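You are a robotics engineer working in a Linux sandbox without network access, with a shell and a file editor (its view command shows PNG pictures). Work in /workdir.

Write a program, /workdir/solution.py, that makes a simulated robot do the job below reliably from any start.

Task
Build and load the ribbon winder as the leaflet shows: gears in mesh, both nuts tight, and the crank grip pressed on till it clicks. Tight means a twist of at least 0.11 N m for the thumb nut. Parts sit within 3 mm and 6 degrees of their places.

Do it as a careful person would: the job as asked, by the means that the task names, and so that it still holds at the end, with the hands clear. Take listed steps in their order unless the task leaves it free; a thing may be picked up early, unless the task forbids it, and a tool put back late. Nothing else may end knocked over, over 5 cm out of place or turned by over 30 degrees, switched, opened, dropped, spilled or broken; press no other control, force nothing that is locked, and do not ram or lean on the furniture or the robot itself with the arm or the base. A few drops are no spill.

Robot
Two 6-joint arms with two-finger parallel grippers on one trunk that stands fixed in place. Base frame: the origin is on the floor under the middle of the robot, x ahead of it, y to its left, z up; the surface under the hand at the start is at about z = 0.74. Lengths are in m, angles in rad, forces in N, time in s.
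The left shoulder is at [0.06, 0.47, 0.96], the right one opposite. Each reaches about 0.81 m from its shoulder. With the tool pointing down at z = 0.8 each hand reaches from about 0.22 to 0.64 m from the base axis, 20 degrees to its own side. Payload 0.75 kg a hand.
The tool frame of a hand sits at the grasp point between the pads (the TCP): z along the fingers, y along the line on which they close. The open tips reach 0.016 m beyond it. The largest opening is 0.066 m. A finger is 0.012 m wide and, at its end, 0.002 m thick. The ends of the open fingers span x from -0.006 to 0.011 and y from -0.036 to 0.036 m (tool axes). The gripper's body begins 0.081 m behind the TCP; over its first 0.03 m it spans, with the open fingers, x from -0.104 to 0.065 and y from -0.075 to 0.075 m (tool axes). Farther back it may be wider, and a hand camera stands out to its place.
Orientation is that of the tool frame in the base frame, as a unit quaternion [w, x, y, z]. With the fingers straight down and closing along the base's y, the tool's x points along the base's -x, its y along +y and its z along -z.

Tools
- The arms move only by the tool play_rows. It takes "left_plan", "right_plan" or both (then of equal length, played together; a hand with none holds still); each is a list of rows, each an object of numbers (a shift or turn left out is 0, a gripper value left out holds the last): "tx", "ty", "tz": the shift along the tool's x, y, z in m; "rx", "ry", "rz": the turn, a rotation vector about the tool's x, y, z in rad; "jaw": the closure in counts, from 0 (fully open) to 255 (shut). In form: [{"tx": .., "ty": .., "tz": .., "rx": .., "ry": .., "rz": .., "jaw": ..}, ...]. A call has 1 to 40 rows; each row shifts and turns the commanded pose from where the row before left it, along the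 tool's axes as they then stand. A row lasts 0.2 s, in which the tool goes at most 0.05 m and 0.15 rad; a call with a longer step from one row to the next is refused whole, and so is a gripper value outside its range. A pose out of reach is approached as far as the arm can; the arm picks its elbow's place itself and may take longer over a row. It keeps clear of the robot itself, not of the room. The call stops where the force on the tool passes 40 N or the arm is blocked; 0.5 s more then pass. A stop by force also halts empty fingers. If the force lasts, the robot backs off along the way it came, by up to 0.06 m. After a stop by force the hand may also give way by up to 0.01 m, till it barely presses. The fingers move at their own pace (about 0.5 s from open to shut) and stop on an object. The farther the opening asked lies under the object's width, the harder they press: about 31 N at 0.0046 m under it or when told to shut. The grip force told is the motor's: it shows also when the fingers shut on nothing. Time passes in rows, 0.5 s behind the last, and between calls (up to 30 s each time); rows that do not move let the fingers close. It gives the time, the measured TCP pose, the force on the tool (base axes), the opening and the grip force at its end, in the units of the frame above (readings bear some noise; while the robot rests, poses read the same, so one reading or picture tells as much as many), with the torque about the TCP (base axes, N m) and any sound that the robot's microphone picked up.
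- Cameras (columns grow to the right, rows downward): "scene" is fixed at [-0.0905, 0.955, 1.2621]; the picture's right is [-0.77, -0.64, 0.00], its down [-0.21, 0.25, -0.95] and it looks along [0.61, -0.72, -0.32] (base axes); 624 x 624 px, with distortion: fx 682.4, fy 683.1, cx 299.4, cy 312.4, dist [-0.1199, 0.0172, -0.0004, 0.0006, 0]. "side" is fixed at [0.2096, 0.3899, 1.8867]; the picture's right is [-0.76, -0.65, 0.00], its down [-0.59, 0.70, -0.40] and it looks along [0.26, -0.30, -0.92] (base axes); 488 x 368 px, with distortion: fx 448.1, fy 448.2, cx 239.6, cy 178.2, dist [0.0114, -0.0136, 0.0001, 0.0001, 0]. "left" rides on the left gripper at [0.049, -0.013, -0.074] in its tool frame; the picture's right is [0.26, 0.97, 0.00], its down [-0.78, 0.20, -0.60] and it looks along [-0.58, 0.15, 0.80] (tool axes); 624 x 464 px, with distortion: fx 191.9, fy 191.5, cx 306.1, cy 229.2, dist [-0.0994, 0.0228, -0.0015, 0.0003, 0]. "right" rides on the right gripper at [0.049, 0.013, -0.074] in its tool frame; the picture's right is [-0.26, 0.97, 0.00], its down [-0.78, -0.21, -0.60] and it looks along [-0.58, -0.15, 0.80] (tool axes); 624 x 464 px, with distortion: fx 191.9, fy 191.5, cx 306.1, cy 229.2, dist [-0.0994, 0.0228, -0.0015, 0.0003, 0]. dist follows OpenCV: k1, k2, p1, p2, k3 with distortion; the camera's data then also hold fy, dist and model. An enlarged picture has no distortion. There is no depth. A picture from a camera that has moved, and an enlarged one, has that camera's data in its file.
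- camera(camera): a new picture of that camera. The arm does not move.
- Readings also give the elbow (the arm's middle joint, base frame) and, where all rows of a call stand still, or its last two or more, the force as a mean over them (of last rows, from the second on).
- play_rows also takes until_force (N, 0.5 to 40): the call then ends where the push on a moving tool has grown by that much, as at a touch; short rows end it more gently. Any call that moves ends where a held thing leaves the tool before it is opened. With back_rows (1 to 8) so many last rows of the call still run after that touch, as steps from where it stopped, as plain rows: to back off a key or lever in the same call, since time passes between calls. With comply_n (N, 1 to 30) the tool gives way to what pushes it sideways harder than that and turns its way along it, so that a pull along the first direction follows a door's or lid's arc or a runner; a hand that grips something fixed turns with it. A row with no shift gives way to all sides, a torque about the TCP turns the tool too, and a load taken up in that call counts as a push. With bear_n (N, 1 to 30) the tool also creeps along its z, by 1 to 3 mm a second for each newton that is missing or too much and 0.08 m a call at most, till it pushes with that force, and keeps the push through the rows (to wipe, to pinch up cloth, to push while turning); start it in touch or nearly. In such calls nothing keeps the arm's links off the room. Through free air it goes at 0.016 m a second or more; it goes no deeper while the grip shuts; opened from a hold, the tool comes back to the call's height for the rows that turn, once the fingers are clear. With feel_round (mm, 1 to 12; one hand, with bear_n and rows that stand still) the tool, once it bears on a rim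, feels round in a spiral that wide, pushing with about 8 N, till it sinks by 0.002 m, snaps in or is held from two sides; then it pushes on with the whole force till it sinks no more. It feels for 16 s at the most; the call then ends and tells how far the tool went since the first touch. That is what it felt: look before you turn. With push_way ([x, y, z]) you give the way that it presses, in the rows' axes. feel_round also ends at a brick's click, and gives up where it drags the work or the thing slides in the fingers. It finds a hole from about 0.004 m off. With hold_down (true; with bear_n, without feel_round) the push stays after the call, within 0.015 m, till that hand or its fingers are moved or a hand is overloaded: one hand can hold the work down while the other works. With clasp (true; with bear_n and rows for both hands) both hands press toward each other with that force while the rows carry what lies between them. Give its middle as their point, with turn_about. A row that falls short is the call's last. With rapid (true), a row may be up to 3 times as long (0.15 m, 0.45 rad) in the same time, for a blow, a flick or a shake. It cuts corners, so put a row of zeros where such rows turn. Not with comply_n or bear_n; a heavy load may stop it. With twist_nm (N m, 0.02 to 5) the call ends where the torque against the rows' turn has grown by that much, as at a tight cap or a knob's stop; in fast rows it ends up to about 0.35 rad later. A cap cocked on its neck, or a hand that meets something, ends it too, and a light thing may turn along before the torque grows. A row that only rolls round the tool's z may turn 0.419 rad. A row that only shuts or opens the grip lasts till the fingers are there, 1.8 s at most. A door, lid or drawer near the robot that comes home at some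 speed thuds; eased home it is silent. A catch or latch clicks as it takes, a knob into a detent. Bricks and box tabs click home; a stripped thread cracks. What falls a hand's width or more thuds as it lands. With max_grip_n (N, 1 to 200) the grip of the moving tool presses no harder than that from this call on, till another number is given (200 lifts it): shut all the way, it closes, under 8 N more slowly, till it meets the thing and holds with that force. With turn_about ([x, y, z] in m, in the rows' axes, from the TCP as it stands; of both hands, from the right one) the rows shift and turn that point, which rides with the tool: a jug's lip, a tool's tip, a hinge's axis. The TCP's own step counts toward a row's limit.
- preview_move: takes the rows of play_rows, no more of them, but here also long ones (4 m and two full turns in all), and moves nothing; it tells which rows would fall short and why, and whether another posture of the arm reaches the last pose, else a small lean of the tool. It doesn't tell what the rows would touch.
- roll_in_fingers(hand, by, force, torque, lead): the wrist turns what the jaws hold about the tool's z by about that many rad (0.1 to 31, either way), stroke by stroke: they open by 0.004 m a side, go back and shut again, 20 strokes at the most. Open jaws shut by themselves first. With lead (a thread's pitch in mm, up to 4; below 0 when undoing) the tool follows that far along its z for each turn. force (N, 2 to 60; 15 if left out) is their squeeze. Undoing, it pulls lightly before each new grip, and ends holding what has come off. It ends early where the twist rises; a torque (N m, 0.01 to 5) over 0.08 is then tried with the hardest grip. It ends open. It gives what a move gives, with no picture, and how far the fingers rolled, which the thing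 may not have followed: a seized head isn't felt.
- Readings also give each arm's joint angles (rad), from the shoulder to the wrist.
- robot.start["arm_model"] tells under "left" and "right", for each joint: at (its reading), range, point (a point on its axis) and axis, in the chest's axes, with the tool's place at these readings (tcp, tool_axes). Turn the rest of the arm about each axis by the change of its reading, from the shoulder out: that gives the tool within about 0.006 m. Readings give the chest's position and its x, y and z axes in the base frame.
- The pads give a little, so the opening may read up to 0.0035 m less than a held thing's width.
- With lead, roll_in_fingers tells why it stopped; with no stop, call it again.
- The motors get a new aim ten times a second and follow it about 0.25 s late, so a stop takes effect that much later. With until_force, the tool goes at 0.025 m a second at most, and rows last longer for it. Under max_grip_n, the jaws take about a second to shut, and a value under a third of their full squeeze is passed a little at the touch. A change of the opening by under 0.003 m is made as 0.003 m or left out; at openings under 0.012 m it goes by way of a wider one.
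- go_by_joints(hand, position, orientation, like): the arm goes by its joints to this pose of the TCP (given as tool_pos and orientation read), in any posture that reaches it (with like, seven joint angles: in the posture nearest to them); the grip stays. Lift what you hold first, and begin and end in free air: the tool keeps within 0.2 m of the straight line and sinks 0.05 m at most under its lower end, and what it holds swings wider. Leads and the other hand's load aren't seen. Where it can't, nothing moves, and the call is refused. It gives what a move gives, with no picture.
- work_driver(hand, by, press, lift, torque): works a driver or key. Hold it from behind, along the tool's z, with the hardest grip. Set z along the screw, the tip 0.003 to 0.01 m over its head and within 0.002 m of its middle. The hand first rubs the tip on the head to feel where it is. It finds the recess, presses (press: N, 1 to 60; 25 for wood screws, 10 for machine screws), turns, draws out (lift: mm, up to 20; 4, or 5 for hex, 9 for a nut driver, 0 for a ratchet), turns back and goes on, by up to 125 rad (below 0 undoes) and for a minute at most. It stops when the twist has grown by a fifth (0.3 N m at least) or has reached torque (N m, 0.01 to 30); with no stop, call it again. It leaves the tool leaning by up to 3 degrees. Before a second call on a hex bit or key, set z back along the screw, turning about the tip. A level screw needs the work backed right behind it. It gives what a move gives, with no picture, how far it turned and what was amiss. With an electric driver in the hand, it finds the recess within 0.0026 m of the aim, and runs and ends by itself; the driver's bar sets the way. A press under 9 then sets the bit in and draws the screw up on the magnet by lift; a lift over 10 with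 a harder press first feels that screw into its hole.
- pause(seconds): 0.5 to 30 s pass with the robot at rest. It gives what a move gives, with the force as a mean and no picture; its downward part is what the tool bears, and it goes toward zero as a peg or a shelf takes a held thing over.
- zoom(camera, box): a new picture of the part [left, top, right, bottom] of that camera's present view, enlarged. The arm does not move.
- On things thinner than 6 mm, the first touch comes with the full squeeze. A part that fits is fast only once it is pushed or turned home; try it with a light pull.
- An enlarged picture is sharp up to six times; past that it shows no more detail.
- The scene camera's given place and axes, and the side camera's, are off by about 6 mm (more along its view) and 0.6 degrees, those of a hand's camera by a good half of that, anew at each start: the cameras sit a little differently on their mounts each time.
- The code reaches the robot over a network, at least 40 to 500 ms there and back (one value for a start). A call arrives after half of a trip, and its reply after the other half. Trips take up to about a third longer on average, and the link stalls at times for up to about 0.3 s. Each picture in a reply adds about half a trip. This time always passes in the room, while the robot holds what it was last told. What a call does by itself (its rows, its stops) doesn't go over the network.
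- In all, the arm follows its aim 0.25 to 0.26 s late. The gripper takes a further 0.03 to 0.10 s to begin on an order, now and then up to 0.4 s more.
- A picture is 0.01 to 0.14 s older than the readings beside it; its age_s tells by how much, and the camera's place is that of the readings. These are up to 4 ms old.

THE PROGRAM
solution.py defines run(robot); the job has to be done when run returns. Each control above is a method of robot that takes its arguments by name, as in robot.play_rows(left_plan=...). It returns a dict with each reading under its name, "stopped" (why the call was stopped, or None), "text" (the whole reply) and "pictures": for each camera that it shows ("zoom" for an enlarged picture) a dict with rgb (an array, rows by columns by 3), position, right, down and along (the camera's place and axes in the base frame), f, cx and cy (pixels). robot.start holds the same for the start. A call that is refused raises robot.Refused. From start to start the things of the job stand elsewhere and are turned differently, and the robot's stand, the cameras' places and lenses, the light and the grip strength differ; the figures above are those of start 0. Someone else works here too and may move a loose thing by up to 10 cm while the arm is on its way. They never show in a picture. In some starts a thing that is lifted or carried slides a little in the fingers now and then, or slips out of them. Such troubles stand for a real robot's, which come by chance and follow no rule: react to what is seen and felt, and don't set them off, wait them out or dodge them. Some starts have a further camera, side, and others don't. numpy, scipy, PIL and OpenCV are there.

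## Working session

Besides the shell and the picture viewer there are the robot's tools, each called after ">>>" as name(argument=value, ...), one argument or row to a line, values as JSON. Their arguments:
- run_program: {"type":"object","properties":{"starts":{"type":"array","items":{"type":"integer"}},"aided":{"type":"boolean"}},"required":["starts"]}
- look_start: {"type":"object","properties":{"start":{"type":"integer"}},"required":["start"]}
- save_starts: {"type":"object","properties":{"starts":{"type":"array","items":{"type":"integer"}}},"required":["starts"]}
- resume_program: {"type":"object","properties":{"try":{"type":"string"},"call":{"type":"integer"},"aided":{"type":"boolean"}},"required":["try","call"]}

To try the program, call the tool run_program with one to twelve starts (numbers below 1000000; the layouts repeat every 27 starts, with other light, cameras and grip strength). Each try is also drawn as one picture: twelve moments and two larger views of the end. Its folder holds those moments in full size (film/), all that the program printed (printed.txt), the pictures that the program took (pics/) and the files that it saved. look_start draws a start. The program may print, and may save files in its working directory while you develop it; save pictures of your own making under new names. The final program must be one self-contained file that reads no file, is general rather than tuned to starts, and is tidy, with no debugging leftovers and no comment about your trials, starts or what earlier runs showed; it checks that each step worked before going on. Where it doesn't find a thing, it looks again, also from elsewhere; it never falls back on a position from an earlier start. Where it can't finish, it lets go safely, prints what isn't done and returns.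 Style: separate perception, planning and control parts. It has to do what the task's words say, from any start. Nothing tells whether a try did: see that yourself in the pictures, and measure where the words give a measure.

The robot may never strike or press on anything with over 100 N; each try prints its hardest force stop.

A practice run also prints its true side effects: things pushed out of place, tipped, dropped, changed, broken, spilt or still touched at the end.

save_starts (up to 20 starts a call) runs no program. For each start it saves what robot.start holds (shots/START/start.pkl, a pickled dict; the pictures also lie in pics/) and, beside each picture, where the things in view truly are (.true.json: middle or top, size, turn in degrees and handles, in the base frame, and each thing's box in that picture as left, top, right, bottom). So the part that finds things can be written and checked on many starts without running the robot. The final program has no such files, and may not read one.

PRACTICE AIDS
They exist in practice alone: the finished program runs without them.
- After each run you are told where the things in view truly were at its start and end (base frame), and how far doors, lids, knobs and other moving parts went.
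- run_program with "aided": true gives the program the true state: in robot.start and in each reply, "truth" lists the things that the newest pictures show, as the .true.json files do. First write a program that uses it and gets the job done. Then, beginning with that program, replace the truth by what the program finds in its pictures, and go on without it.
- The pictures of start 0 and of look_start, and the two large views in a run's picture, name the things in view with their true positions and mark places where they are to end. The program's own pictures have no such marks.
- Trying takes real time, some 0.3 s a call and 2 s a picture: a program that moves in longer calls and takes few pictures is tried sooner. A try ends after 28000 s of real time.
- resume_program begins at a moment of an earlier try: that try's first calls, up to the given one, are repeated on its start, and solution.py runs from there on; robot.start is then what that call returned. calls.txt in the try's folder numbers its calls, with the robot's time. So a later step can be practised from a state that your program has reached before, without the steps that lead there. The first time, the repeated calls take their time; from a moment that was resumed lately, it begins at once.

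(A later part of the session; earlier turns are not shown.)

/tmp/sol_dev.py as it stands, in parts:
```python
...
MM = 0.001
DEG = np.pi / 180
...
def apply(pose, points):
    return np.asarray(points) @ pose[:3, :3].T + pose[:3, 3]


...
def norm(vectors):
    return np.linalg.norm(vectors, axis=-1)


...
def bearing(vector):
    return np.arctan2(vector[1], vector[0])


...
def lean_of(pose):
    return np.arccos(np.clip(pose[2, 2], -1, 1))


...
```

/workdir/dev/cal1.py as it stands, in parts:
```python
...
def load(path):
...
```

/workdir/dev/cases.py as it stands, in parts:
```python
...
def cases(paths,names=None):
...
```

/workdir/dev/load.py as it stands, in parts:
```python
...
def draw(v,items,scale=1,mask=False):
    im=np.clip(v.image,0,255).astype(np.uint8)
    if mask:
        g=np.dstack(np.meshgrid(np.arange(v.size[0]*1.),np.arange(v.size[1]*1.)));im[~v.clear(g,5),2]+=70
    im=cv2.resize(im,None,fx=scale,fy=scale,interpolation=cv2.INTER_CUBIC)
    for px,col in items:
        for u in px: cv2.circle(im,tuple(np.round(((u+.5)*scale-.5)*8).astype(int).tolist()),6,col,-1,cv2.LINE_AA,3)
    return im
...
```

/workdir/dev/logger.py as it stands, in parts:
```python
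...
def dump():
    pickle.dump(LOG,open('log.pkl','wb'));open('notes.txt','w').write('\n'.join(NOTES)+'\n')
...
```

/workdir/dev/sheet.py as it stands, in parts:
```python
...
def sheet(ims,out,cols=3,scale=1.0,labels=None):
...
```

```bash
cd /workdir; cat src/70_job.py
```

```text
# ======================================================================================
# The job
# ======================================================================================

SURVEY = [((0.42, 0.33, 0.98), 0, 25), ((0.52, 0.38, 0.95), 0, 25), ((0.50, 0.38, 0.96), 85, 10),
          ((0.50, 0.17, 0.96), -60, 5), ((0.45, 0.10, 0.95), 10, 25), ((0.36, 0.12, 0.96), 55, 10)]
FINGER_BOX = (180, 140, 440, 333)
STROKE = 2.6
LEAD = 0.8 * MM
THREAD_START = 5 * MM
TIGHT, FIRM = 0.18, 0.25
HOVER = 0.1
ATTEMPTS = 5


def nowhere(points, margin):
    return np.zeros(len(points), bool)


@dataclass
class Load:
    """A part in a hand's fingers."""
    arm: Arm
    part: Part
    width: float
    held: np.ndarray       # the part's pose in the tool's frame

    @property
    def pose(self):
        return self.arm.pose @ self.held


class Job:
    """Takes the leaflet's steps in order, and checks each."""

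    def __init__(self, robot):
        self.link = Link(robot)
        self.arms = {side: Arm(self.link, side) for side in SIDES}
        self.models = [arm.model for arm in self.arms.values()]
        self.scene = self.load = None
        self.to_do = [part.name for part in make_kit()]

    # ---- getting about ----

    def travel(self, arm, pose):
        part, points = None, np.zeros((0, 3))
        if self.load and self.load.arm is arm:
            part, points = self.load.part, apply(self.load.held, self.load.part.shape.skin[::3])
        arm.follow(plan_travel(arm.model, Room(self.scene.relief([part])), arm.pose, pose, arm.gap, points))

    def park(self, arm):
        rest = hand_pose((0.3, SIDES[arm.side] * 0.45, 1.0), 0)
        if norm(rest[:3, 3] - arm.pose[:3, 3]) > 0.03:
            self.travel(arm, rest) if self.scene else arm.swing(rest)

    def use(self, side):
        """The arm of that side, once the other is out of its way."""
        self.park(next(arm for arm in self.arms.values() if arm.side != side))
        return self.arms[side]

    # ---- looking ----

    def tour(self, arm):
        """Pictures of the arm's half of the table."""
        views, sign = [], SIDES[arm.side]
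        for (x, y, z), yaw, tilt in SURVEY:
            arm.swing(hand_pose((x, sign * y, z), -sign * yaw * DEG, tilt * DEG))
            views.append(arm.look())
        return views

    def survey(self):
        finger_views, views = [], []
        for side, sign in SIDES.items():
            arm = self.use(side)
            arm.swing(hand_pose((0.27, sign * 0.2, 0.9), 0, -0.2))
            finger_views.append(arm.zoom(FINGER_BOX))
            if not calibrate_mount(finger_views[-1]):
                raise Trouble(f"the {side} camera does not see its fingers")
            own = self.tour(arm)
            balance_white(arm.model, own)
            views += own
        *boards, plate = calibrate_arms(self.models, finger_views, views)
        self.scene = read_scene(views, boards, plate)

    def search(self, part):
        """Looks for a part that is not where it was, first round there and then all over the table."""
        views = []
        near = sorted(SIDES, key=lambda side: norm(self.arms[side].pose[:3, 3] - self.scene.base[:3, 3]))
        part.pose = None
        for side in near:
            arm = self.use(side)
            arm.line(raised(arm.pose, max(0, self.scene.table + 0.16 - apply(arm.pose, PINCH)[2])))
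            views += [arm.look()] + self.tour(arm)
            part.pose = find_part(views, self.scene, part)
            if part.pose is not None:
                return
        raise Trouble(f"the {part.name} is nowhere to be seen")

    def inspect(self, part, side, pose):
        """Looks closely at a part from the pose; False if it had to be searched for."""
        arm = self.use(side)
        arm.jaws(FULL_GAP)
        self.travel(arm, pose)
        found = examine([arm.zoom_on(part.centre + (part.radius + 0.012) * BALL)], self.scene, part)
        if found is None:
            self.search(part)
            return False
        part.pose = found
        return True

    def measure_base(self):
        """Measures the base from above, and looks further round if it isn't there."""
        side, pose = plan_look(self.scene, self.models, self.scene.base[:3, 3] + 0.09 * UP)
        arm = self.use(side)
        self.travel(arm, pose)
        views = [arm.look()]
        pose, share = find_base(views, self.scene)
        if share < 0.5:
            pose, share = find_base(views + self.tour(arm), self.scene)
        note("base", round(share, 2), pose)
        if share < 0.4:
            raise Trouble("the base is nowhere to be seen")
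        self.scene.move_base(pose)

    def track_base(self, arm, view):
        """Updates the base's pose from a picture, with a wider one if it isn't where it was."""
        pose, share = fit_base([view], self.scene, self.scene.base)
        if share < 0.4:
            pose, share = max((pose, share), find_base([view, arm.look()], self.scene), key=lambda fit: fit[1])
        note("base", round(share, 2), pose, twist_between(self.scene.base, pose))
        if share < 0.3:
            raise Trouble("the base is not where it was")
        self.scene.move_base(pose)

    # ---- handling ----

    def take(self, part, planner):
        """Picks the part up by the planner's move, after a close look; gives the move."""
        seen_from = None
        for _ in range(5):
            if part.pose is None:
                self.search(part)
            move = planner()
            if move and seen_from is not None and norm(twist_between(seen_from, raised(move.take, 0.03))[3:]) < 0.03:
                break
            if move is None and seen_from is not None:
                raise Trouble(f"the {part.name} lies where no hand can take it")
            side, pose = (move.side, raised(move.take, 0.03)) if move else plan_look(self.scene, self.models, part.centre)
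            seen_from = pose if self.inspect(part, side, pose) else None
        else:
            raise Trouble(f"the {part.name} could not be made out")
        self.pinch(self.use(move.side), part, move)
        return move

    def pinch(self, arm, part, move):
        """Goes down on the part, grips it and lifts it."""
        arm.jaws(move.width + OPENING)
        over = apply(part.pose, part.shape.skin)[:, 2].max() - apply(move.take, PINCH)[2] + 0.004
        self.travel(arm, raised(move.take, max(over, 0.008)))
        arm.settle(raised(move.take, max(over, 0.008)), within=MM)
        arm.line(raised(move.take, 2 * MM), 0.004)
        arm.settle(move.take, within=MM, tries=2)
        note("take", part.name, twist_between(arm.pose, move.take))
        if arm.lower(move.take, 0.004) > 0.003:
            raise Trouble(f"the fingers did not get down to the {part.name}")
        arm.jaws(0, part.squeeze)
        note("gap", arm.gap)
        if not -0.007 < arm.gap - move.width < 0.003:
            raise Trouble(f"the {part.name} was missed")
        held = inv(arm.pose) @ part.pose
        held[1, 3] -= apply(held, part.pinch[1] * MM * UP)[1] * (move.width < 0.045 or part.shape is not GRIP)
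        self.load, part.mounted = Load(arm, part, move.width, held), False
        arm.line(raised(arm.pose, 0.02), 0.008)

    def let_go(self):
        load, self.load = self.load, None
        load.part.pose = load.pose
        load.arm.jaws(load.width + OPENING)
        load.arm.line(raised(load.arm.pose, 0.03), 0.008)

    def sight(self, around=()):
        """Measures how the part sits in the fingers, in a picture that takes in some other points too."""
        load = self.load
        view = load.arm.zoom_on(np.vstack([apply(load.pose, load.part.shape.skin[::7] * 1.1), *around]))
        load.held, share = fit_held(view, load.part, load.held)
        note("held", load.part.name, round(share, 2), load.pose)
        if share < 0.25:
            raise Trouble(f"the {load.part.name} is not seen in the fingers")
        load.part.pose = load.pose
        return view

    def set_down(self, put, goal):
        """Carries the load to a free place and lets it go there."""
        arm, part = self.load.arm, self.load.part
        for _ in range(3):
            self.travel(arm, raised(put, 0.02))
            self.sight()
            planned, put = put, aligned(put, self.load.held, goal)
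            if norm(twist_between(planned, put)[:3]) < 5 * DEG:
                break
            put, goal = plan_put(self.scene, arm.model, part, self.load.held, self.load.width, [(goal, 0)])
        arm.line(raised(put, 0.004), 0.006)
        arm.settle(raised(put, 0.004), within=MM)
        arm.lower(raised(put, -0.001), 0.004)
        self.let_go()
        part.pose = self.scene.ground().resting(part.shape, part.pose)

    def stage(self, part, keep_out=nowhere):
        """Sets a part down where it is handier."""
        move = self.take(part, lambda: plan_staging(self.scene, self.models, part, keep_out))
        self.set_down(move.put, move.goal)

    def bring_base(self):
        """Pulls the base to where the hands reach its posts, after clearing its way."""
        for _ in range(5):
            if base_in_reach(self.models, self.scene.base, 0.02):
                return
            way = plan_drag(self.scene, self.models)

            def swept(points, margin):
                return np.any([plate_covers(pose, points, margin) for pose in way], 0)

            for part in self.scene.parts:
                if part.pose is not None and not part.mounted and swept(part.centre, part.radius + 0.015):
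                    self.stage(part, swept)
            self.tow(way)
        raise Trouble("the base could not be brought within reach")

    def tow(self, way):
        side, grasp = plan_towing_grasp(self.scene, self.models)
        arm = self.use(side)
        arm.jaws(0.024)
        self.travel(arm, raised(grasp, 0.05))
        before = self.scene.base
        self.track_base(arm, arm.look())
        pose = self.scene.base
        if norm((pose - before)[:3, 3]) > 0.01:
            return
        grasp = shift(*(pose - before)[:3, 3]) @ grasp
        arm.line(raised(grasp, 0.04), 0.008)
        arm.line(grasp, 0.008)
        arm.settle(grasp, within=MM)
        arm.jaws(0)
        note("gap", arm.gap)
        start = arm.pose
        arm.haul([towing_pose(arm.model, start, pose, step) for step in way])
        towed = arm.pose @ inv(start) @ pose
        self.scene.move_base(frame(rz(yaw_of(towed)), (*towed[:2, 3], pose[2, 3])))
        arm.jaws(0.024)
        arm.line(raised(arm.pose, 0.07), 0.01)
        self.measure_base()

    # ---- putting parts on their posts ----

    def fetch(self, part):
        """Brings the part over its post, by way of a handier place if need be."""
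        def planner():
            return plan_move(self.scene, self.models, part, [(self.scene.seat(part), 0)], part.shape is NUT)

        for _ in range(3):
            if part.pose is None:
                self.search(part)
            if planner():
                break
            self.stage(part)
        move = self.take(part, planner)
        arm = self.load.arm
        self.travel(arm, raised(move.put, HOVER - part.post[2] * MM))
        self.sight()
        self.track_base(arm, arm.look())
        put, _ = plan_put(self.scene, arm.model, part, self.load.held, move.width, [(self.scene.seat(part), 0)])
        self.travel(arm, raised(put, part.rise + 0.008))

    def height(self):
        """How high the load is over its seat."""
        return (inv(self.scene.seat(self.load.part)) @ self.load.pose)[2, 3]

    def aim(self):
        """Measures load and post in one picture and brings the load just over the post; gives the tool's pose at the seat."""
        arm, part = self.load.arm, self.load.part
        top = raised(self.scene.seat(part), part.rise)[:3, 3]
        self.track_base(arm, self.sight([top + 0.03 * BALL, top - 0.03 * UP + 0.04 * BALL]))
        seat, held = self.scene.seat(part), self.load.held
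        seated = aligned(arm.pose, frame(ry(np.pi), held[:3, 3]) if part.shape is NUT else held, seat)
        if part.shape is GRIP:
            arm.settle(raised(seated, part.rise + 0.018), held[:3, 3], MM)
        arm.line(raised(seated, part.rise + 0.003), 0.004)
        arm.settle(raised(seated, part.rise + 0.003), held[:3, 3], 0.6 * MM)
        note("offer", (inv(seat) @ self.load.pose)[:3, 3] - part.rise * UP)
        return seated

    def back_off(self):
        """Lifts the load clear of its post."""
        arm = self.load.arm
        arm.line(raised(arm.pose, 0.003), 0.003, free=False)
        arm.line(raised(arm.pose, self.load.part.rise + 0.008 - self.height()), 0.004)

    def enter(self):
        """Starts the load on its post; gives the tool's pose at the seat."""
        arm, rise = self.load.arm, self.load.part.rise
        for _ in range(4):
            seated = self.aim()
            for depth in (0.003, 0.007):
                arm.line(raised(seated, rise - depth), 0.003, free=False)
            note("entry", (self.height() - rise) / MM, arm.force)
            if self.height() > rise - 0.004:
                arm.feel()
                note("felt", (self.height() - rise) / MM, arm.force)
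            if self.height() < rise - 0.004:
                return seated
            self.back_off()
        raise Trouble(f"the {self.load.part.name} does not go onto its post")

    def slide_home(self, seated):
        """Lowers the load along its post, wiggling it where it hangs or where teeth meet."""
        arm, stalls = self.load.arm, 0
        while self.height() > 1.5 * MM and stalls < 3:
            before = self.height()
            goal = raised(seated, max(before - 0.009, -0.002 - 0.002 * stalls))
            if stalls:
                arm.wiggle(goal, self.scene.seat(self.load.part)[:3, 3], 0.1 * stalls)
            else:
                arm.line(goal, 0.004, free=False)
            stalls = stalls + 1 if self.height() > before - 2 * MM else 0
            note("slide", (inv(self.scene.seat(self.load.part)) @ self.load.pose)[:3, 3], arm.force)

    def slip_on(self, part):
        if not self.scene.is_seated(part):
            self.fetch(part)
            self.slide_home(self.enter())
            arm = self.load.arm
            self.let_go()
            self.check_seat(arm, part)

    def look_at_post(self, arm, part):
        """Finds whether the part is on its post, and how high."""
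        seat = self.scene.seat(part)
        part.mounted = False
        view = arm.zoom_on(np.vstack([apply(seat, part.middle) + (part.radius + 0.02) * BALL,
                                      (*seat[:2, 3], self.scene.table) + 0.04 * BALL]))
        self.track_base(arm, view)
        pose, share = fit_on_post(view, self.scene, part)
        note("check", part.name, round(share, 2), pose, inv(self.scene.seat(part)) @ pose)
        part.pose, part.mounted = (pose, True) if share > 0.35 else (None, False)

    def check_seat(self, arm, part):
        self.look_at_post(arm, part)
        if not self.scene.is_seated(part):
            raise Trouble(f"the {part.name} does not sit in its place")
        seat = self.scene.seat(part)
        part.pose = seat @ frame(rz(yaw_of(inv(seat) @ part.pose)))

    # ---- the nuts ----

    def start_nut(self):
        """Sets the nut on its stud and turns it till it bears a light pull; gives the tool's pose at the seat."""
        arm, rise = self.load.arm, self.load.part.rise
        for attempt in range(5):
            arm.roll(-STROKE - arm.joints[5])
            seated = self.aim()
            for depth in (0.003, 0.007, 0.010):
                arm.line(raised(seated, rise - depth), 0.003, free=False)
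            note("entry", (self.height() - rise) / MM, arm.force)
            if attempt:
                arm.feel()
                note("felt", (self.height() - rise) / MM, arm.force)
            arm.roll(STROKE - arm.joints[5])
            rest = arm.pose
            arm.line(raised(rest, 0.007), 0.003, free=False)
            note("pull", twist_between(rest, arm.pose), arm.force)
            if (arm.pose - rest)[2, 3] < 0.002:
                arm.line(rest, 0.003, free=False)
                return seated
            self.back_off()
        raise Trouble(f"the {self.load.part.name} does not take the thread")

    def regrip(self, arm, part, height, roll):
        """Opens the fingers, winds the wrist back to the roll and takes the nut anew at that height over its seat."""
        arm.jaws(part.pinch[0] * MM + 0.01)
        arm.roll(roll - arm.joints[5])
        axes = turn_onto(arm.pose[:3, 2], -UP) @ arm.pose[:3, :3]
        tips = apply(self.scene.seat(part), (height + part.pinch[1] * MM - 1.5 * MM) * UP)
        arm.line(frame(axes, tips + TIP * UP), 0.003)
        arm.jaws(0)
        if abs(arm.gap - part.pinch[0] * MM) > 0.003:
            raise Trouble(f"the fingers lost the {part.name}")

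    def screw_on(self, part):
        if part.mounted:
            arm = self.use("right")
            arm.jaws(part.pinch[0] * MM + OPENING)
            self.travel(arm, hand_pose(part.centre + 0.025 * UP, bearing(part.centre - arm.model.shoulder)))
        else:
            self.fetch(part)
            self.start_nut()
            arm, self.load = self.load.arm, None
            part.pose, part.mounted = raised(self.scene.seat(part), THREAD_START), True
        height = self.scene.height(part)
        for _ in range(16):
            height = max(0, height - LEAD * STROKE / np.pi)
            self.regrip(arm, part, height, -STROKE)
            stopped = arm.roll(STROKE - arm.joints[5], twist_nm=0.12)
            note("stroke", arm.joints[5], arm.twist, arm.force, apply(inv(self.scene.seat(part)) @ arm.pose, TIP * UP))
            if stopped and self.wrench(arm, part, height):
                break
        else:
            raise Trouble(f"the {part.name} does not get tight")
        arm.jaws(part.pinch[0] * MM + OPENING)
        arm.line(raised(arm.pose, 0.03), 0.008)
        self.check_seat(arm, part)

    def wrench(self, arm, part, height):
        """Twists the nut slowly with the full grip; True if it resists as a tight one does."""
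        self.regrip(arm, part, height, -0.1)
        most = 0
        for _ in range(12):
            arm.roll(0.03, 0.015)
            most = max(most, arm.twist)
            if most > FIRM:
                break
        note("wrench", most, _)
        return most > TIGHT

    # ---- the crank grip ----

    def measure_pin(self):
        """Finds how the large gear is turned, from two sides."""
        gear, arm, views = self.scene.parts[0], self.use("right"), []
        arm.jaws(FULL_GAP)
        for turn in (-0.9, 0.9):
            self.travel(arm, hand_pose(gear.centre + 0.045 * UP, bearing(gear.centre - arm.model.shoulder) + turn))
            views.append(arm.zoom_on(gear.centre + 0.045 * BALL))
            self.track_base(arm, views[-1])
        gear.pose = fit_pin(views, self.scene, gear)
        note("check", gear.name, gear.pose)

    def press_on(self, part):
        self.measure_pin()
        self.fetch(part)
        arm, self.link.heard = self.load.arm, ""
        touching = raised(self.enter(), MM)
        arm.line(touching, 0.003, free=False)
        for force in (5, 7, 9, 11):
            arm.press(touching, force, 3.5 * MM)
            if "snap" in self.link.heard or "click" in self.link.heard:
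                self.let_go()
                part.mounted = True
                return
        raise Trouble(f"the {part.name} does not click")

    # ---- the whole ----

    def put_aside(self):
        """Sets the load down on a free place."""
        arm, part = self.load.arm, self.load.part
        arm.line(raised(arm.pose, 0.003), 0.003, free=False)
        self.sight()
        spots = staging_spots(self.scene, self.models, part, nowhere)
        goals = [(shift(*spot), cost) for spot, cost in spots]
        if part.shape is GRIP:
            goals += [(goal, cost + then) for spot, cost in spots[:3]
                      for goal, then in lying_goals(self.scene, self.models, part, spot)]
        self.set_down(*plan_put(self.scene, arm.model, part, self.load.held, self.load.width, goals))

    def free_hands(self):
        """Leaves both hands empty and clear of the work, whatever went before."""
        for arm in self.arms.values():
            if self.load and self.load.arm is arm:
                if arm.gap > 0.4 * self.load.width:
                    try:
                        self.put_aside()
                    except Trouble as trouble:
                        print(f"{trouble}; letting go where it is")
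                if self.load:
                    self.load.part.pose, self.load = None, None
            clear = self.scene.table + 0.12 - apply(arm.pose, PINCH)[2] if self.scene else 0
            if clear > 0:
                arm.jaws(arm.gap + OPENING)
                arm.line(raised(arm.pose, clear), 0.008, free=False)

    def recover(self, part):
        """Frees the hands, measures the base and, if the part is lost, looks whether it is on its post."""
        self.free_hands()
        self.measure_base()
        if part.pose is None:
            side, pose = plan_look(self.scene, self.models, raised(self.scene.seat(part), part.rise)[:3, 3])
            arm = self.use(side)
            arm.jaws(FULL_GAP)
            self.travel(arm, raised(pose, 2 * part.middle[2] - 0.015))
            self.look_at_post(arm, part)

    def mount(self, part):
        """Puts a part in its place, starting afresh after each mishap."""
        method = {NUT: self.screw_on, GRIP: self.press_on}.get(part.shape, self.slip_on)
        for attempt in range(ATTEMPTS):
            try:
                if attempt:
                    self.recover(part)
                self.bring_base()
                return method(part)
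            except Trouble as trouble:
                note("trouble", str(trouble))
                print(f"{part.name}, attempt {attempt + 1}: {trouble}")
        raise Trouble(f"the {part.name} could not be fitted")

    def build(self):
        self.survey()
        for part in self.scene.parts:
            self.mount(part)
            self.to_do.remove(part.name)

    def finish(self):
        self.free_hands()
        for arm in self.arms.values():
            self.park(arm)


def run(robot):
    job = Job(robot)
    for step in (job.build, job.finish):
        try:
            step()
        except Trouble as trouble:
            print(f"Stopped: {trouble}.")
    print(f"Not done: {', '.join(job.to_do)}." if job.to_do else "The winder is built and loaded.")
```

```bash
cd /workdir; cat dev/logger.py dev/full.py dev/build.sh dev/cases.py dev/load.py dev/t.py dev/show.py dev/multi.py dev/sum.py dev/trace.py
```

```text
import pickle
LOG=[]
class Logger:
    def __init__(s,robot):
        s._r=robot;s.start=robot.start;s.Refused=robot.Refused;LOG.append(('start',{},robot.start));s.n=0
    def __getattr__(s,n):
        def f(**k):
            r=getattr(s._r,n)(**k);LOG.append((n,k,r));s.n+=1;return r
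        return f
def _f(a):
    if isinstance(a,np.ndarray) and a.shape==(4,4): return '<%.1f %.1f %.1f y%.0f l%.1f>'%(*(a[:3,3]/MM),yaw_of(a)/DEG,lean_of(a)/DEG)
    if isinstance(a,np.ndarray) and a.shape==(6,): return '(%.1f %.1f %.1f|%.1f %.1f %.1f)'%(*(a[:3]/DEG),*(a[3:]/MM))
    if isinstance(a,np.ndarray) and a.shape==(3,): return '[%.1f %.1f %.1f]'%tuple(a/MM if abs(a).max()<.2 else a)
    if isinstance(a,float): return '%.4g'%a
    return str(a)
NOTES=[];N0=[0]
def ncalls(): return N0[0]+sum(l[0] not in('note','start') for l in LOG)
def note(*a):
    a=a if isinstance(a[0],str) else ('-',*a)
    LOG.append(('note',a,None));NOTES.append('%d %s'%(ncalls(),' '.join(map(_f,a))))
def dump():
    pickle.dump(LOG,open('log.pkl','wb'));open('notes.txt','w').write('\n'.join(NOTES)+'\n')
def save_state(job,name,extra=None):
    n=ncalls();sc=job.scene;note('state',name)
    pickle.dump(dict(arms={h:(a.model.errors,a.model.tint,a.model.given_mount,a.model.shoulder,a.lens,a.command,a.lag,a.doubt) for h,a in job.arms.items()},boards=sc.boards,base=sc.base,parts=[(p.pose,p.mounted) for p in sc.parts],start=job.start0,n=n,extra=extra,reply=job.link.reply),open('state_%s.pkl'%name,'wb'))
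def load_state(robot,path,n=None):
    S=pickle.load(open(path,'rb'));now=robot.start;robot.start=S['start'];job=Job(robot);job.link.reply=now if 'time_s' in now else S.get('reply') or job.link.call('pause',seconds=.5);job.extra=S.get('extra');job.start0=S['start'];LOG[0]=('start',{},S['start']);LOG.append(('pause',{},job.link.reply));N0[0]=S.get('n',n)-1;note('n0',N0[0]);NOTES.pop()
    for h,a in job.arms.items(): a.model.errors,a.model.tint,a.model.given_mount,a.model.shoulder,a.lens,a.command,a.lag,a.doubt=S['arms'][h]
    job.scene=Scene(S['boards'],S['base'])
    for p,(T,m) in zip(job.scene.parts,S['parts']): p.pose,p.mounted=T,m
    note('cal',{h:(a.model.errors,a.model.tint) for h,a in job.arms.items()},S['boards']+[S['base']]);NOTES.pop()
    return job
def begin(robot):
    job=Job(robot);job.start0=robot.start;job.survey()
    note('cal',{h:(a.model.errors,a.model.tint) for h,a in job.arms.items()},job.scene.boards+[job.scene.base]);NOTES.pop();save_state(job,'survey');return job

def truth(job,name):
    return [(*t['centre'],t.get('yaw'),t.get('tilt')) for t in job.link.reply.get('truth',[]) if t['name']==name]
def guarded(f):
    def run(robot):
        try: f(Logger(robot))
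        except Exception:
            import traceback;print(traceback.format_exc()[-900:])
        finally: dump()
    return run
def extra_text(r): return [l for l in r['text'].split('\n') if not l.startswith(('left_','right_','chest','time_s')) and 'joints allow' not in l]
_run,_survey,_mount=run,Job.survey,Job.mount
def _s(job):
    _survey(job);note('cal',{h:(a.model.errors,a.model.tint) for h,a in job.arms.items()},job.scene.boards+[job.scene.base]);NOTES.pop()
    note('found',*[p.pose for p in job.scene.parts]);save_state(job,'survey')
def _m(job,part):
    _mount(job,part);note('done',part.name,job.link.reply['time_s'],*truth(job,part.name if part.shape is not NUT else 'thumb nut'));save_state(job,part.name.replace(' ','_'))
Job.survey,Job.mount=_s,_m
@guarded
def run(robot):
    Job.start0=robot.start;_run(robot)
cd /workdir; cat src/*.py dev/logger.py dev/$1.py > solution.py; python -m py_compile solution.py && rm -rf __pycache__
# every examine view of the aided runs, with scene and truth
from load import *
def scene_of(S):
    sc=Scene(S['boards'],S['base'])
    for p,(T,m) in zip(sc.parts,S['parts']): p.pose,p.mounted=T,m
    return sc
def cases(paths,names=None):
    for path in paths:
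        M,V,poses,L=load_views(path);calls=np.cumsum([l[0] not in('note','start') for l in L])+n0(L)
        states=sorted((pickle.load(open(f,'rb')) for f in glob.glob(path+'/state_*.pkl')),key=lambda s:s['n'])
        for v in V:
            a=L[v.i+1][1] if v.i+1<len(L) and L[v.i+1][0]=='note' else None
            if not a or a[0]!='examine' or (names and not any(n in a[1] for n in names)): continue
            sc=scene_of([s for s in states if s['n']<=calls[v.i]][-1]);p=next(q for q in sc.parts if q.name==a[1])
            b=[x[1] for x in L[:v.i] if x[0]=='note' and x[1][0]=='base']
            if b: sc.move_base(b[-1][2])
            c=apply(a[3],p.middle);T=[t for t in v.reply.get('truth',[]) if t['name']==('thumb nut' if p.shape is NUT else p.name)]
            t=min(T,key=lambda t:norm(t['centre']-c)) if T else None
            yield path[5:],calls[v.i],v,sc,p,a,t
import sys,glob,pickle,time; sys.path.insert(0,'/workdir/dev')
from sheet import sheet
def source(upto=99): return ''.join(open(f).read() for f in sorted(glob.glob('/workdir/src/*.py')) if int(f.split('/')[-1][:2])<=upto)
open('/tmp/sol_dev.py','w').write(source()); sys.path.insert(0,'/tmp')
import sol_dev; sol_dev.note=lambda *a:None
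from sol_dev import *
np.set_printoptions(suppress=True,linewidth=190,precision=2)
def load_survey(path):
    L=pickle.load(open(path+'/log.pkl','rb'));S=L[0][2];M={h:ArmModel(h,S) for h in SIDES};V=[];F={};th={};last=S
    for n,a,r in L:
        if r and 'time_s' in r: last=r
        if r and 'truth' in r: 
            c={}
            for t in r['truth']: c.setdefault(t['name'],[]).append(t)
            for k in c:
                if len(c[k])>=len(th.get(k,[])): th[k]=c[k]
        if n=='camera': V.append(View(r['pictures'][a['camera']],M[a['camera']],last))
        if n=='zoom' and a['camera'] not in F: F[a['camera']]=View(r['pictures']['zoom'],M[a['camera']],last)
    return M,V,F,th
def draw(v,items,scale=1,mask=False):
    im=np.clip(v.image,0,255).astype(np.uint8)
    if mask:
        g=np.dstack(np.meshgrid(np.arange(v.size[0]*1.),np.arange(v.size[1]*1.)));im[~v.clear(g,5),2]+=70
    im=cv2.resize(im,None,fx=scale,fy=scale,interpolation=cv2.INTER_CUBIC)
    for px,col in items:
        for u in px: cv2.circle(im,tuple(np.round(((u+.5)*scale-.5)*8).astype(int).tolist()),6,col,-1,cv2.LINE_AA,3)
    return im
def calib(p):
    M,V,F,th=load_survey(p);ok=[calibrate_mount(F[h]) for h in M]
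    for v in V: v.update()
    for h in M: balance_white(M[h],[v for v in V if v.model is M[h]])
    return M,V,F,th,calibrate_arms(list(M.values()),list(F.values()),V),ok
def plot(series,w=760,h=160):
    im=np.full((h,w,3),255,np.uint8);lo=min(np.min(s) for s in series)-1;hi=max(np.max(s) for s in series)+1
    for g in np.arange(np.ceil(lo/10)*10,hi,10): y=int((hi-g)/(hi-lo)*h);cv2.line(im,(0,y),(w,y),(220,220,220));cv2.putText(im,'%d'%g,(0,y),0,.35,(0,0,0))
    for s,c in zip(series,((0,0,255),(255,0,0),(0,160,0))):
        P=np.c_[np.linspace(20,w-5,len(s)),(hi-np.array(s))/(hi-lo)*h].astype(np.int32);cv2.polylines(im,[P],False,c,1,cv2.LINE_AA)
        for p in P: cv2.circle(im,tuple(p.tolist()),2,c,-1)
    return im
def load_views(path):
    "all views of a run with the logged calibration; each has .tag (last note) and .i"
    L=[l for l in pickle.load(open(path+'/log.pkl','rb')) if l[0]!='note' or isinstance(l[1][0],str)];S=L[0][2];M={h:ArmModel(h,S) for h in SIDES};last=S;V=[];tag=None;poses=None
    for n,a,r in L:
        if n=='note' and a[0]=='cal':
            poses=a[2]
            for h in M: M[h].errors,M[h].tint=a[1][h]
    for i,(n,a,r) in enumerate(L):
        if n=='note': tag=a
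        elif 'time_s' in r: last=r
        if n in('camera','zoom') and a['camera'] in M:
            v=View(list(r['pictures'].values())[0],M[a['camera']],last);v.tag=tag;v.i=i;v.kind=n;V.append(v)
    return M,V,poses,L
def n0(L): return next((a[1] for n,a,r in L if n=='note' and a[0]=='n0'),0)
from cases import *
C=list(cases(['runs/035_start2','runs/035_start4','runs/035_start7'],['grip','crank nut']))
seen=set()
for path,n,v,sc,p,a,t in C:
    if (path,p.name) in seen: continue
    seen.add((path,p.name));print(path,n,p.name,t,'eye',v.eye,'prior',p.centre)
    c=np.array(t['centre'])+(apply(a[3],p.middle)-t['centre'])*[.5,.5,0]
    R=[]
    reg=[v.paint(p.colour)] if p.shape is GRIP else None
    for turn in attitudes([t['tilt'],180-t['tilt']],25):
        g=slide([v],p.shape,frame(turn,c-turn@p.middle),.008,step=.002)[0]
        for sp,re in((spread_of(15,15,4,3),np.geomspace(6,.5,9)),(spread_of(5,5,3,3),np.geomspace(2,.45,6))): g=refine([v],p.shape,g,sp,re,regions=reg)
        f,s=edge_count([v],p.shape,g);R.append((f/(s+10),g))
    R.sort(key=lambda r:-r[0])
    for s,g in R[:3]: print('  ',round(s,2),apply(g,p.middle)/MM,'az %.0f lean %.0f'%(bearing(g[:3,2])/DEG,lean_of(g)/DEG),'rest dz %.1f'%((sc.ground().resting(p.shape,g)-g)[2,3]/MM))
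# show.py run [first_call last_call]: overlays of each fit on its picture
from load import *
def shots(path,lo=0,hi=9999,kinds=('examine','held','base','check')):
    M,V,poses,L=load_views(path);kit={p.name:p for p in make_kit()};ims=[];lab=[];calls=np.cumsum([l[0] not in('note','start') for l in L])+n0(L)
    for v in V:
        if not lo<=calls[v.i]<=hi: continue
        items=[];name=''
        for n,a,r in L[v.i+1:]:
            if n!='note': break
            if a[0] in kinds:
                T=[x for x in a if isinstance(x,np.ndarray) and x.shape==(4,4)]
                if T: items.append((shown_edges(v,BASE if a[0]=='base' else kit[a[1]].shape,T[0])[1],(255,0,255) if a[0]=='base' else (0,255,0)));name+=a[0]+' '
        if items or (lo>0 and v.kind=='zoom'): ims.append(draw(v,items));lab.append('%d %s'%(calls[v.i],name))
    return ims,lab
if __name__=='__main__':
    a=sys.argv;ims,lab=shots(a[1],*map(int,a[2:4]));n=len(ims);c=1 if n==1 else 2 if n<=4 else 3 if n<=9 else 4
    sheet(ims,'/tmp/a.png',c,float(a[4]) if len(a)>4 else min(1,2.3/c),lab)
# multi.py run:lo:hi ... [scale]
from show import *
I=[];Lb=[];sc=0.62
for a in sys.argv[1:]:
    if ':' not in a: sc=float(a);continue
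    r,lo,hi=a.split(':');ims,lab=shots('runs/'+r,int(lo),int(hi));I+=ims;Lb+=[r[4:]+' '+l for l in lab]
n=len(I);sheet(I,'/tmp/a.png',1 if n==1 else 2 if n<=4 else 3 if n<=9 else 4,sc,Lb)
# sum.py run... : short digest of notes
import sys,re
for p in sys.argv[1:]:
    N=open(p+'/notes.txt').read().split('\n');out=[];cur=[]
    for l in N:
        w=l.split(' ',2)
        if len(w)<3: continue
        n,k,r=w;sh=re.search(r' ?(\d\.\d+|\b0\b|\b1\b) <',' '+r)
        if k in('examine','held','base','check') and sh:
            s=float(sh.group(1));lim={'examine':.5,'held':.45,'base':.42,'check':.45}[k]
            if s<lim: cur.append('%s:%s%.2f'%(n,k[0],s))
            elif k=='examine': cur.append('e')
            if k=='check' and r.count('<')==2: cur.append('z'+r.split('<')[2].split()[2])
        elif k in('entry','felt'): cur.append('%s%.0f'%(k[0].upper(),float(r.split()[0])))
        elif k=='wrench': cur.append('W'+r.replace(' ','/'))
        elif k=='press': cur.append('P'+r.split()[0])
        elif k=='trouble': cur.append('[%s %s]'%(n,r[:70].replace('the ','').replace('stopped: stopped in','stop')))
        elif k=='done':
            m=re.match(r'(\D+) ([\d.]+)',r);out.append('%s@%s %s'%(m.group(1).split()[-1],n,' '.join(cur)));cur=[]
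    print(p[5:],'|',' | '.join(out),'|| '+' '.join(cur) if cur else '')
from load import *
M,V,poses,L=load_views(sys.argv[1]);lo,hi=map(int,sys.argv[2:4]);n=n0(L);h=sys.argv[4];name=sys.argv[5] if len(sys.argv)>5 else None
for nm,a,r in L:
    if nm in('note','start'): continue
    n+=1
    if lo<=n<=hi and 'time_s' in r:
        t=[(*x['centre'],x.get('yaw'),x.get('tilt')) for x in r.get('truth',[]) if x['name']==name];T=M[h].true_pose(r)
        print(n,nm[:5],r['time_s'],np.round(apply(T,PINCH)/MM,1),'%.1f'%(np.arccos(-T[2,2])/DEG),r[h+'_finger_gap'],r[h+'_gripper_force'],r[h+'_wrist_force'],*t,r['stopped'] or '')
```

```bash
cd /workdir; cat > dev/t.py <<'E'
from cases import *
C=list(cases(sorted(glob.glob('runs/035_start*')+glob.glob('runs/034_start*')),['grip']))
ims=[];lab=[]
for path,n,v,sc,p,a,t in C:
    print(path,n,a[2],apply(a[3],p.middle)/MM,'az %.0f lean %.0f'%(bearing(a[3][:3,2])/DEG,lean_of(a[3])/DEG),t and (t['centre'],t.get('yaw'),t.get('tilt')),'dist %.0f f %.0f'%(norm(v.eye-apply(a[3],p.middle))/MM,v.focal[0]))
pickle.dump(C,open('/tmp/gripcases.pkl','wb'))
E
python dev/t.py
```

```text
Traceback (most recent call last):
  File "/workdir/dev/t.py", line 2, in <module>
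    C=list(cases(sorted(glob.glob('runs/035_start*')+glob.glob('runs/034_start*')),['grip']))
  File "/workdir/dev/cases.py", line 9, in cases
    M,V,poses,L=load_views(path);calls=np.cumsum([l[0] not in('note','start') for l in L])+n0(L)
                ~~~~~~~~~~^^^^^^
  File "/workdir/dev/load.py", line 42, in load_views
    L=[l for l in pickle.load(open(path+'/log.pkl','rb')) if l[0]!='note' or isinstance(l[1][0],str)];S=L[0][2];M={h:ArmModel(h,S) for h in SIDES};last=S;V=[];tag=None;poses=None
                  ~~~~~~~~~~~^^^^^^^^^^^^^^^^^^^^^^^^^^^^
EOFError: Ran out of input
```

```bash
cd /workdir; ls -la runs/03[45]*/log.pkl; df -h . | tail -1; du -sh runs; free -g
```

```text
-rw-r--r-- 1 agent agent  74622002 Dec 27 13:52 runs/034_start0/log.pkl
-rw-r--r-- 1 agent agent  43347159 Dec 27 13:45 runs/034_start1/log.pkl
-rw-r--r-- 1 agent agent 239885821 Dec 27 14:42 runs/035_start2/log.pkl
-rw-r--r-- 1 agent agent  71162052 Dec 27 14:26 runs/035_start3/log.pkl
-rw-r--r-- 1 agent agent 245043737 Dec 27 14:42 runs/035_start4/log.pkl
-rw-r--r-- 1 agent agent  85152271 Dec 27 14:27 runs/035_start5/log.pkl
-rw-r--r-- 1 agent agent  61860647 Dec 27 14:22 runs/035_start6/log.pkl
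-rw-r--r-- 1 agent agent 113625605 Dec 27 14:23 runs/035_start7/log.pkl
/dev/vda        252G  4.7G   77G   6% /
3.1G	runs
               total        used        free      shared  buff/cache   available
Mem:               3           0           2           0           0           3
Swap:              0           0           0
```

```bash
cd /workdir; for f in runs/03[45]*/log.pkl; do python -c "
import pickle,sys
try: print(sys.argv[1],len(pickle.load(open(sys.argv[1],'rb'))))
except Exception as e: print(sys.argv[1],e)" $f; done; ls runs/035_start3 runs/035_start5
```

```text
runs/034_start0/log.pkl 691
runs/034_start1/log.pkl Ran out of input
runs/035_start2/log.pkl 1090
runs/035_start3/log.pkl 712
runs/035_start4/log.pkl 1054
runs/035_start5/log.pkl 750
runs/035_start6/log.pkl 507
runs/035_start7/log.pkl 631
runs/035_start3:
calls.txt
film
film.png
log.pkl
notes.txt
pics
printed.txt
solution.py
state_crank_grip.pkl
state_crank_nut.pkl
state_empty_core.pkl
state_geared_spindle.pkl
state_large_gear.pkl
state_small_gear.pkl
state_spindle_nut.pkl
state_supply_roll.pkl
state_survey.pkl
state_top_flange.pkl

runs/035_start5:
calls.txt
film
film.png
log.pkl
notes.txt
pics
printed.txt
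solution.py
state_crank_grip.pkl
state_crank_nut.pkl
state_empty_core.pkl
state_geared_spindle.pkl
state_large_gear.pkl
state_small_gear.pkl
state_spindle_nut.pkl
state_supply_roll.pkl
state_survey.pkl
state_top_flange.pkl
```

```bash
cd /workdir; cat > dev/t.py <<'E'
from cases import *
C=list(cases(sorted(glob.glob('runs/035_start*')+glob.glob('runs/034_start0')),['grip']))
ims=[];lab=[]
for path,n,v,sc,p,a,t in C:
    print(path,n,a[2],apply(a[3],p.middle)/MM,'az %.0f lean %.0f'%(bearing(a[3][:3,2])/DEG,lean_of(a[3])/DEG),t and (t['centre'],t.get('yaw'),t.get('tilt')),'dist %.0f f %.0f'%(norm(v.eye-apply(a[3],p.middle))/MM,v.focal[0]))
seen=set();K=[]
for c in C:
    key=(c[0],tuple(np.round(c[2].eye*50)))
    if key not in seen: seen.add(key);K.append(c)
pickle.dump(K,open('/tmp/gripcases.pkl','wb'))
sheet([draw(c[2],[]) for c in K],'/tmp/a.png',4,.55,['%s %d'%(c[0][4:],c[1]) for c in K])
E
python dev/t.py
```

```text
034_start0 444 0.76 [ 386.1  -277.11  744.54] az 157 lean 89 ([0.387, -0.277, 0.747], -113.0, 89) dist 131 f 788
035_start2 432 0.38 [ 679.13 -109.43  758.21] az 122 lean 87 ([0.689, -0.101, 0.754], 96.0, 109) dist 115 f 582
035_start2 449 0.38 [ 678.02 -109.63  758.6 ] az 120 lean 88 ([0.689, -0.101, 0.754], 96.0, 109) dist 119 f 623
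035_start2 466 0.28 [ 681.53 -118.35  758.98] az 123 lean 88 ([0.689, -0.101, 0.754], 96.0, 109) dist 117 f 600
035_start2 483 0.29 [ 681.37 -118.36  758.82] az 124 lean 88 ([0.689, -0.101, 0.754], 96.0, 109) dist 115 f 599
035_start2 500 0.37 [ 680.1  -108.81  758.47] az 117 lean 88 ([0.689, -0.101, 0.754], 96.0, 109) dist 120 f 595
035_start2 524 0.39 [ 677.66 -109.99  758.2 ] az 122 lean 88 ([0.689, -0.101, 0.754], 96.0, 109) dist 111 f 597
035_start2 541 0.19 [ 702.57 -101.84  756.52] az 109 lean 89 ([0.689, -0.101, 0.754], 96.0, 109) dist 127 f 608
035_start2 558 0.18 [700.54 -98.41 756.39] az 109 lean 90 ([0.689, -0.101, 0.754], 96.0, 109) dist 126 f 590
035_start2 575 0.25 [ 699.87 -121.01  763.28] az -51 lean 102 ([0.689, -0.101, 0.754], 96.0, 109) dist 116 f 599
035_start2 592 0.24 [ 702.43 -109.03  758.32] az 109 lean 89 ([0.689, -0.101, 0.754], 96.0, 109) dist 121 f 589
035_start2 616 0.26 [ 699.53 -121.1   763.6 ] az -47 lean 105 ([0.689, -0.101, 0.754], 96.0, 109) dist 109 f 574
035_start2 633 0.39 [ 680.23 -109.03  757.96] az 116 lean 88 ([0.689, -0.101, 0.754], 96.0, 109) dist 118 f 590
035_start2 650 0.2 [ 685.48 -117.67  758.77] az 112 lean 88 ([0.689, -0.101, 0.754], 96.0, 109) dist 133 f 568
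035_start2 667 0.35 [ 679.19 -109.1   758.27] az 118 lean 88 ([0.689, -0.101, 0.754], 96.0, 109) dist 118 f 603
035_start2 684 0.28 [ 681.59 -118.59  758.78] az 123 lean 88 ([0.689, -0.101, 0.754], 96.0, 109) dist 116 f 602
035_start2 708 0.38 [ 678.35 -109.74  758.31] az 123 lean 88 ([0.689, -0.101, 0.754], 96.0, 109) dist 113 f 601
035_start2 725 0.29 [ 682.11 -118.12  758.71] az 124 lean 89 ([0.689, -0.101, 0.754], 96.0, 109) dist 117 f 605
035_start2 742 0.28 [ 681.59 -118.48  758.81] az 122 lean 88 ([0.689, -0.101, 0.754], 96.0, 109) dist 118 f 597
035_start2 759 0.39 [ 678.87 -109.52  757.86] az 120 lean 88 ([0.689, -0.101, 0.754], 96.0, 109) dist 119 f 614
035_start2 776 0.37 [ 679.58 -108.67  758.44] az 115 lean 88 ([0.689, -0.101, 0.754], 96.0, 109) dist 118 f 600
035_start2 800 0.39 [ 678.59 -109.45  758.34] az 121 lean 88 ([0.689, -0.101, 0.754], 96.0, 109) dist 113 f 588
035_start2 817 0.18 [ 685.61 -117.69  758.81] az 112 lean 88 ([0.689, -0.101, 0.754], 96.0, 109) dist 134 f 562
035_start2 834 0.38 [ 680.28 -108.81  758.03] az 114 lean 88 ([0.689, -0.101, 0.754], 96.0, 109) dist 117 f 597
035_start2 851 0.29 [ 681.41 -117.88  759.  ] az 123 lean 88 ([0.689, -0.101, 0.754], 96.0, 109) dist 118 f 604
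035_start2 868 0.27 [ 681.52 -117.86  758.78] az 123 lean 88 ([0.689, -0.101, 0.754], 96.0, 109) dist 118 f 608
035_start3 57 0.27 [ 458.49 -199.52  745.6 ] az -2 lean 89 ([0.459, -0.201, 0.747], 83.0, 89) dist 120 f 641
035_start3 74 0.6 [ 458.44 -200.01  745.56] az -3 lean 89 ([0.459, -0.201, 0.747], 83.0, 89) dist 122 f 637
035_start3 435 0.45 [ 361.83 -154.07  746.46] az 89 lean 87 ([0.362, -0.155, 0.747], 172.0, 89) dist 125 f 687
035_start3 457 0.64 [347.9  -91.88 746.2 ] az 120 lean 91 ([0.348, -0.093, 0.747], 38.0, 89) dist 131 f 802
035_start4 412 0.35 [634.33 -72.2  746.67] az -125 lean 90 ([0.637, -0.075, 0.747], 152.0, 89) dist 160 f 888
035_start4 429 0.4 [635.88 -71.32 744.41] az -124 lean 91 ([0.637, -0.075, 0.747], 152.0, 89) dist 165 f 895
035_start4 446 0.36 [635.74 -71.05 744.38] az -124 lean 92 ([0.637, -0.075, 0.747], 152.0, 89) dist 166 f 897
035_start4 463 0.35 [634.94 -72.75 744.6 ] az -130 lean 90 ([0.637, -0.075, 0.747], 152.0, 89) dist 119 f 637
035_start4 480 0.39 [633.91 -71.99 747.35] az -126 lean 90 ([0.637, -0.075, 0.747], 152.0, 89) dist 161 f 911
035_start4 504 0.31 [634.76 -69.97 744.49] az 60 lean 89 ([0.637, -0.075, 0.747], 152.0, 89) dist 115 f 611
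035_start4 521 0.36 [634.76 -70.11 744.53] az 58 lean 89 ([0.637, -0.075, 0.747], 152.0, 89) dist 123 f 631
035_start4 538 0.3 [637.68 -72.05 744.49] az 48 lean 89 ([0.637, -0.075, 0.747], 152.0, 89) dist 165 f 900
035_start4 555 0.28 [635.27 -70.5  744.49] az 60 lean 89 ([0.637, -0.075, 0.747], 152.0, 89) dist 116 f 608
035_start4 572 0.33 [637.99 -71.24 744.49] az 48 lean 89 ([0.637, -0.075, 0.747], 152.0, 89) dist 169 f 890
035_start4 596 0.35 [636.38 -71.12 744.74] az -123 lean 90 ([0.637, -0.075, 0.747], 152.0, 89) dist 163 f 912
035_start4 613 0.36 [634.37 -72.19 746.73] az -125 lean 90 ([0.637, -0.075, 0.747], 152.0, 89) dist 165 f 889
035_start4 630 0.35 [634.55 -70.01 744.49] az 60 lean 89 ([0.637, -0.075, 0.747], 152.0, 89) dist 117 f 617
035_start4 647 0.38 [635.44 -71.13 744.4 ] az 50 lean 89 ([0.637, -0.075, 0.747], 152.0, 89) dist 120 f 644
035_start4 664 0.3 [643.37 -62.69 744.49] az 48 lean 89 ([0.637, -0.075, 0.747], 152.0, 89) dist 127 f 612
035_start4 688 0.31 [641.65 -60.6  744.49] az 60 lean 89 ([0.637, -0.075, 0.747], 152.0, 89) dist 125 f 618
035_start4 705 0.31 [641.68 -60.57 744.49] az 60 lean 89 ([0.637, -0.075, 0.747], 152.0, 89) dist 128 f 616
035_start4 722 0.31 [634.69 -69.8  744.49] az 60 lean 89 ([0.637, -0.075, 0.747], 152.0, 89) dist 118 f 616
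035_start4 739 0.34 [628.4  -76.73 750.48] az 42 lean 110 ([0.637, -0.075, 0.747], 152.0, 89) dist 157 f 890
035_start4 756 0.33 [635.11 -70.49 744.49] az 60 lean 89 ([0.637, -0.075, 0.747], 152.0, 89) dist 122 f 641
035_start4 780 0.32 [631.73 -72.3  749.43] az -128 lean 88 ([0.637, -0.075, 0.747], 152.0, 89) dist 158 f 894
035_start4 797 0.38 [636.17 -71.16 744.42] az -124 lean 91 ([0.637, -0.075, 0.747], 152.0, 89) dist 167 f 897
035_start4 814 0.33 [638.51 -71.64 744.49] az 48 lean 89 ([0.637, -0.075, 0.747], 152.0, 89) dist 171 f 901
035_start4 831 0.33 [641.51 -60.74 744.49] az 60 lean 89 ([0.637, -0.075, 0.747], 152.0, 89) dist 127 f 623
035_start4 848 0.29 [638.26 -71.86 744.49] az 48 lean 89 ([0.637, -0.075, 0.747], 152.0, 89) dist 119 f 611
035_start5 34 0.56 [ 409.75 -172.93  749.75] az -20 lean 90 ([0.411, -0.172, 0.747], -119.0, 89) dist 123 f 638
035_start5 417 0.65 [328.52 -80.44 750.92] az -61 lean 86 ([0.329, -0.078, 0.747], -157.0, 89) dist 126 f 743
035_start5 443 0.66 [ 497.05 -286.94  763.79] az -60 lean 89 ([0.498, -0.286, 0.761], 39.0, 89) dist 135 f 838
```

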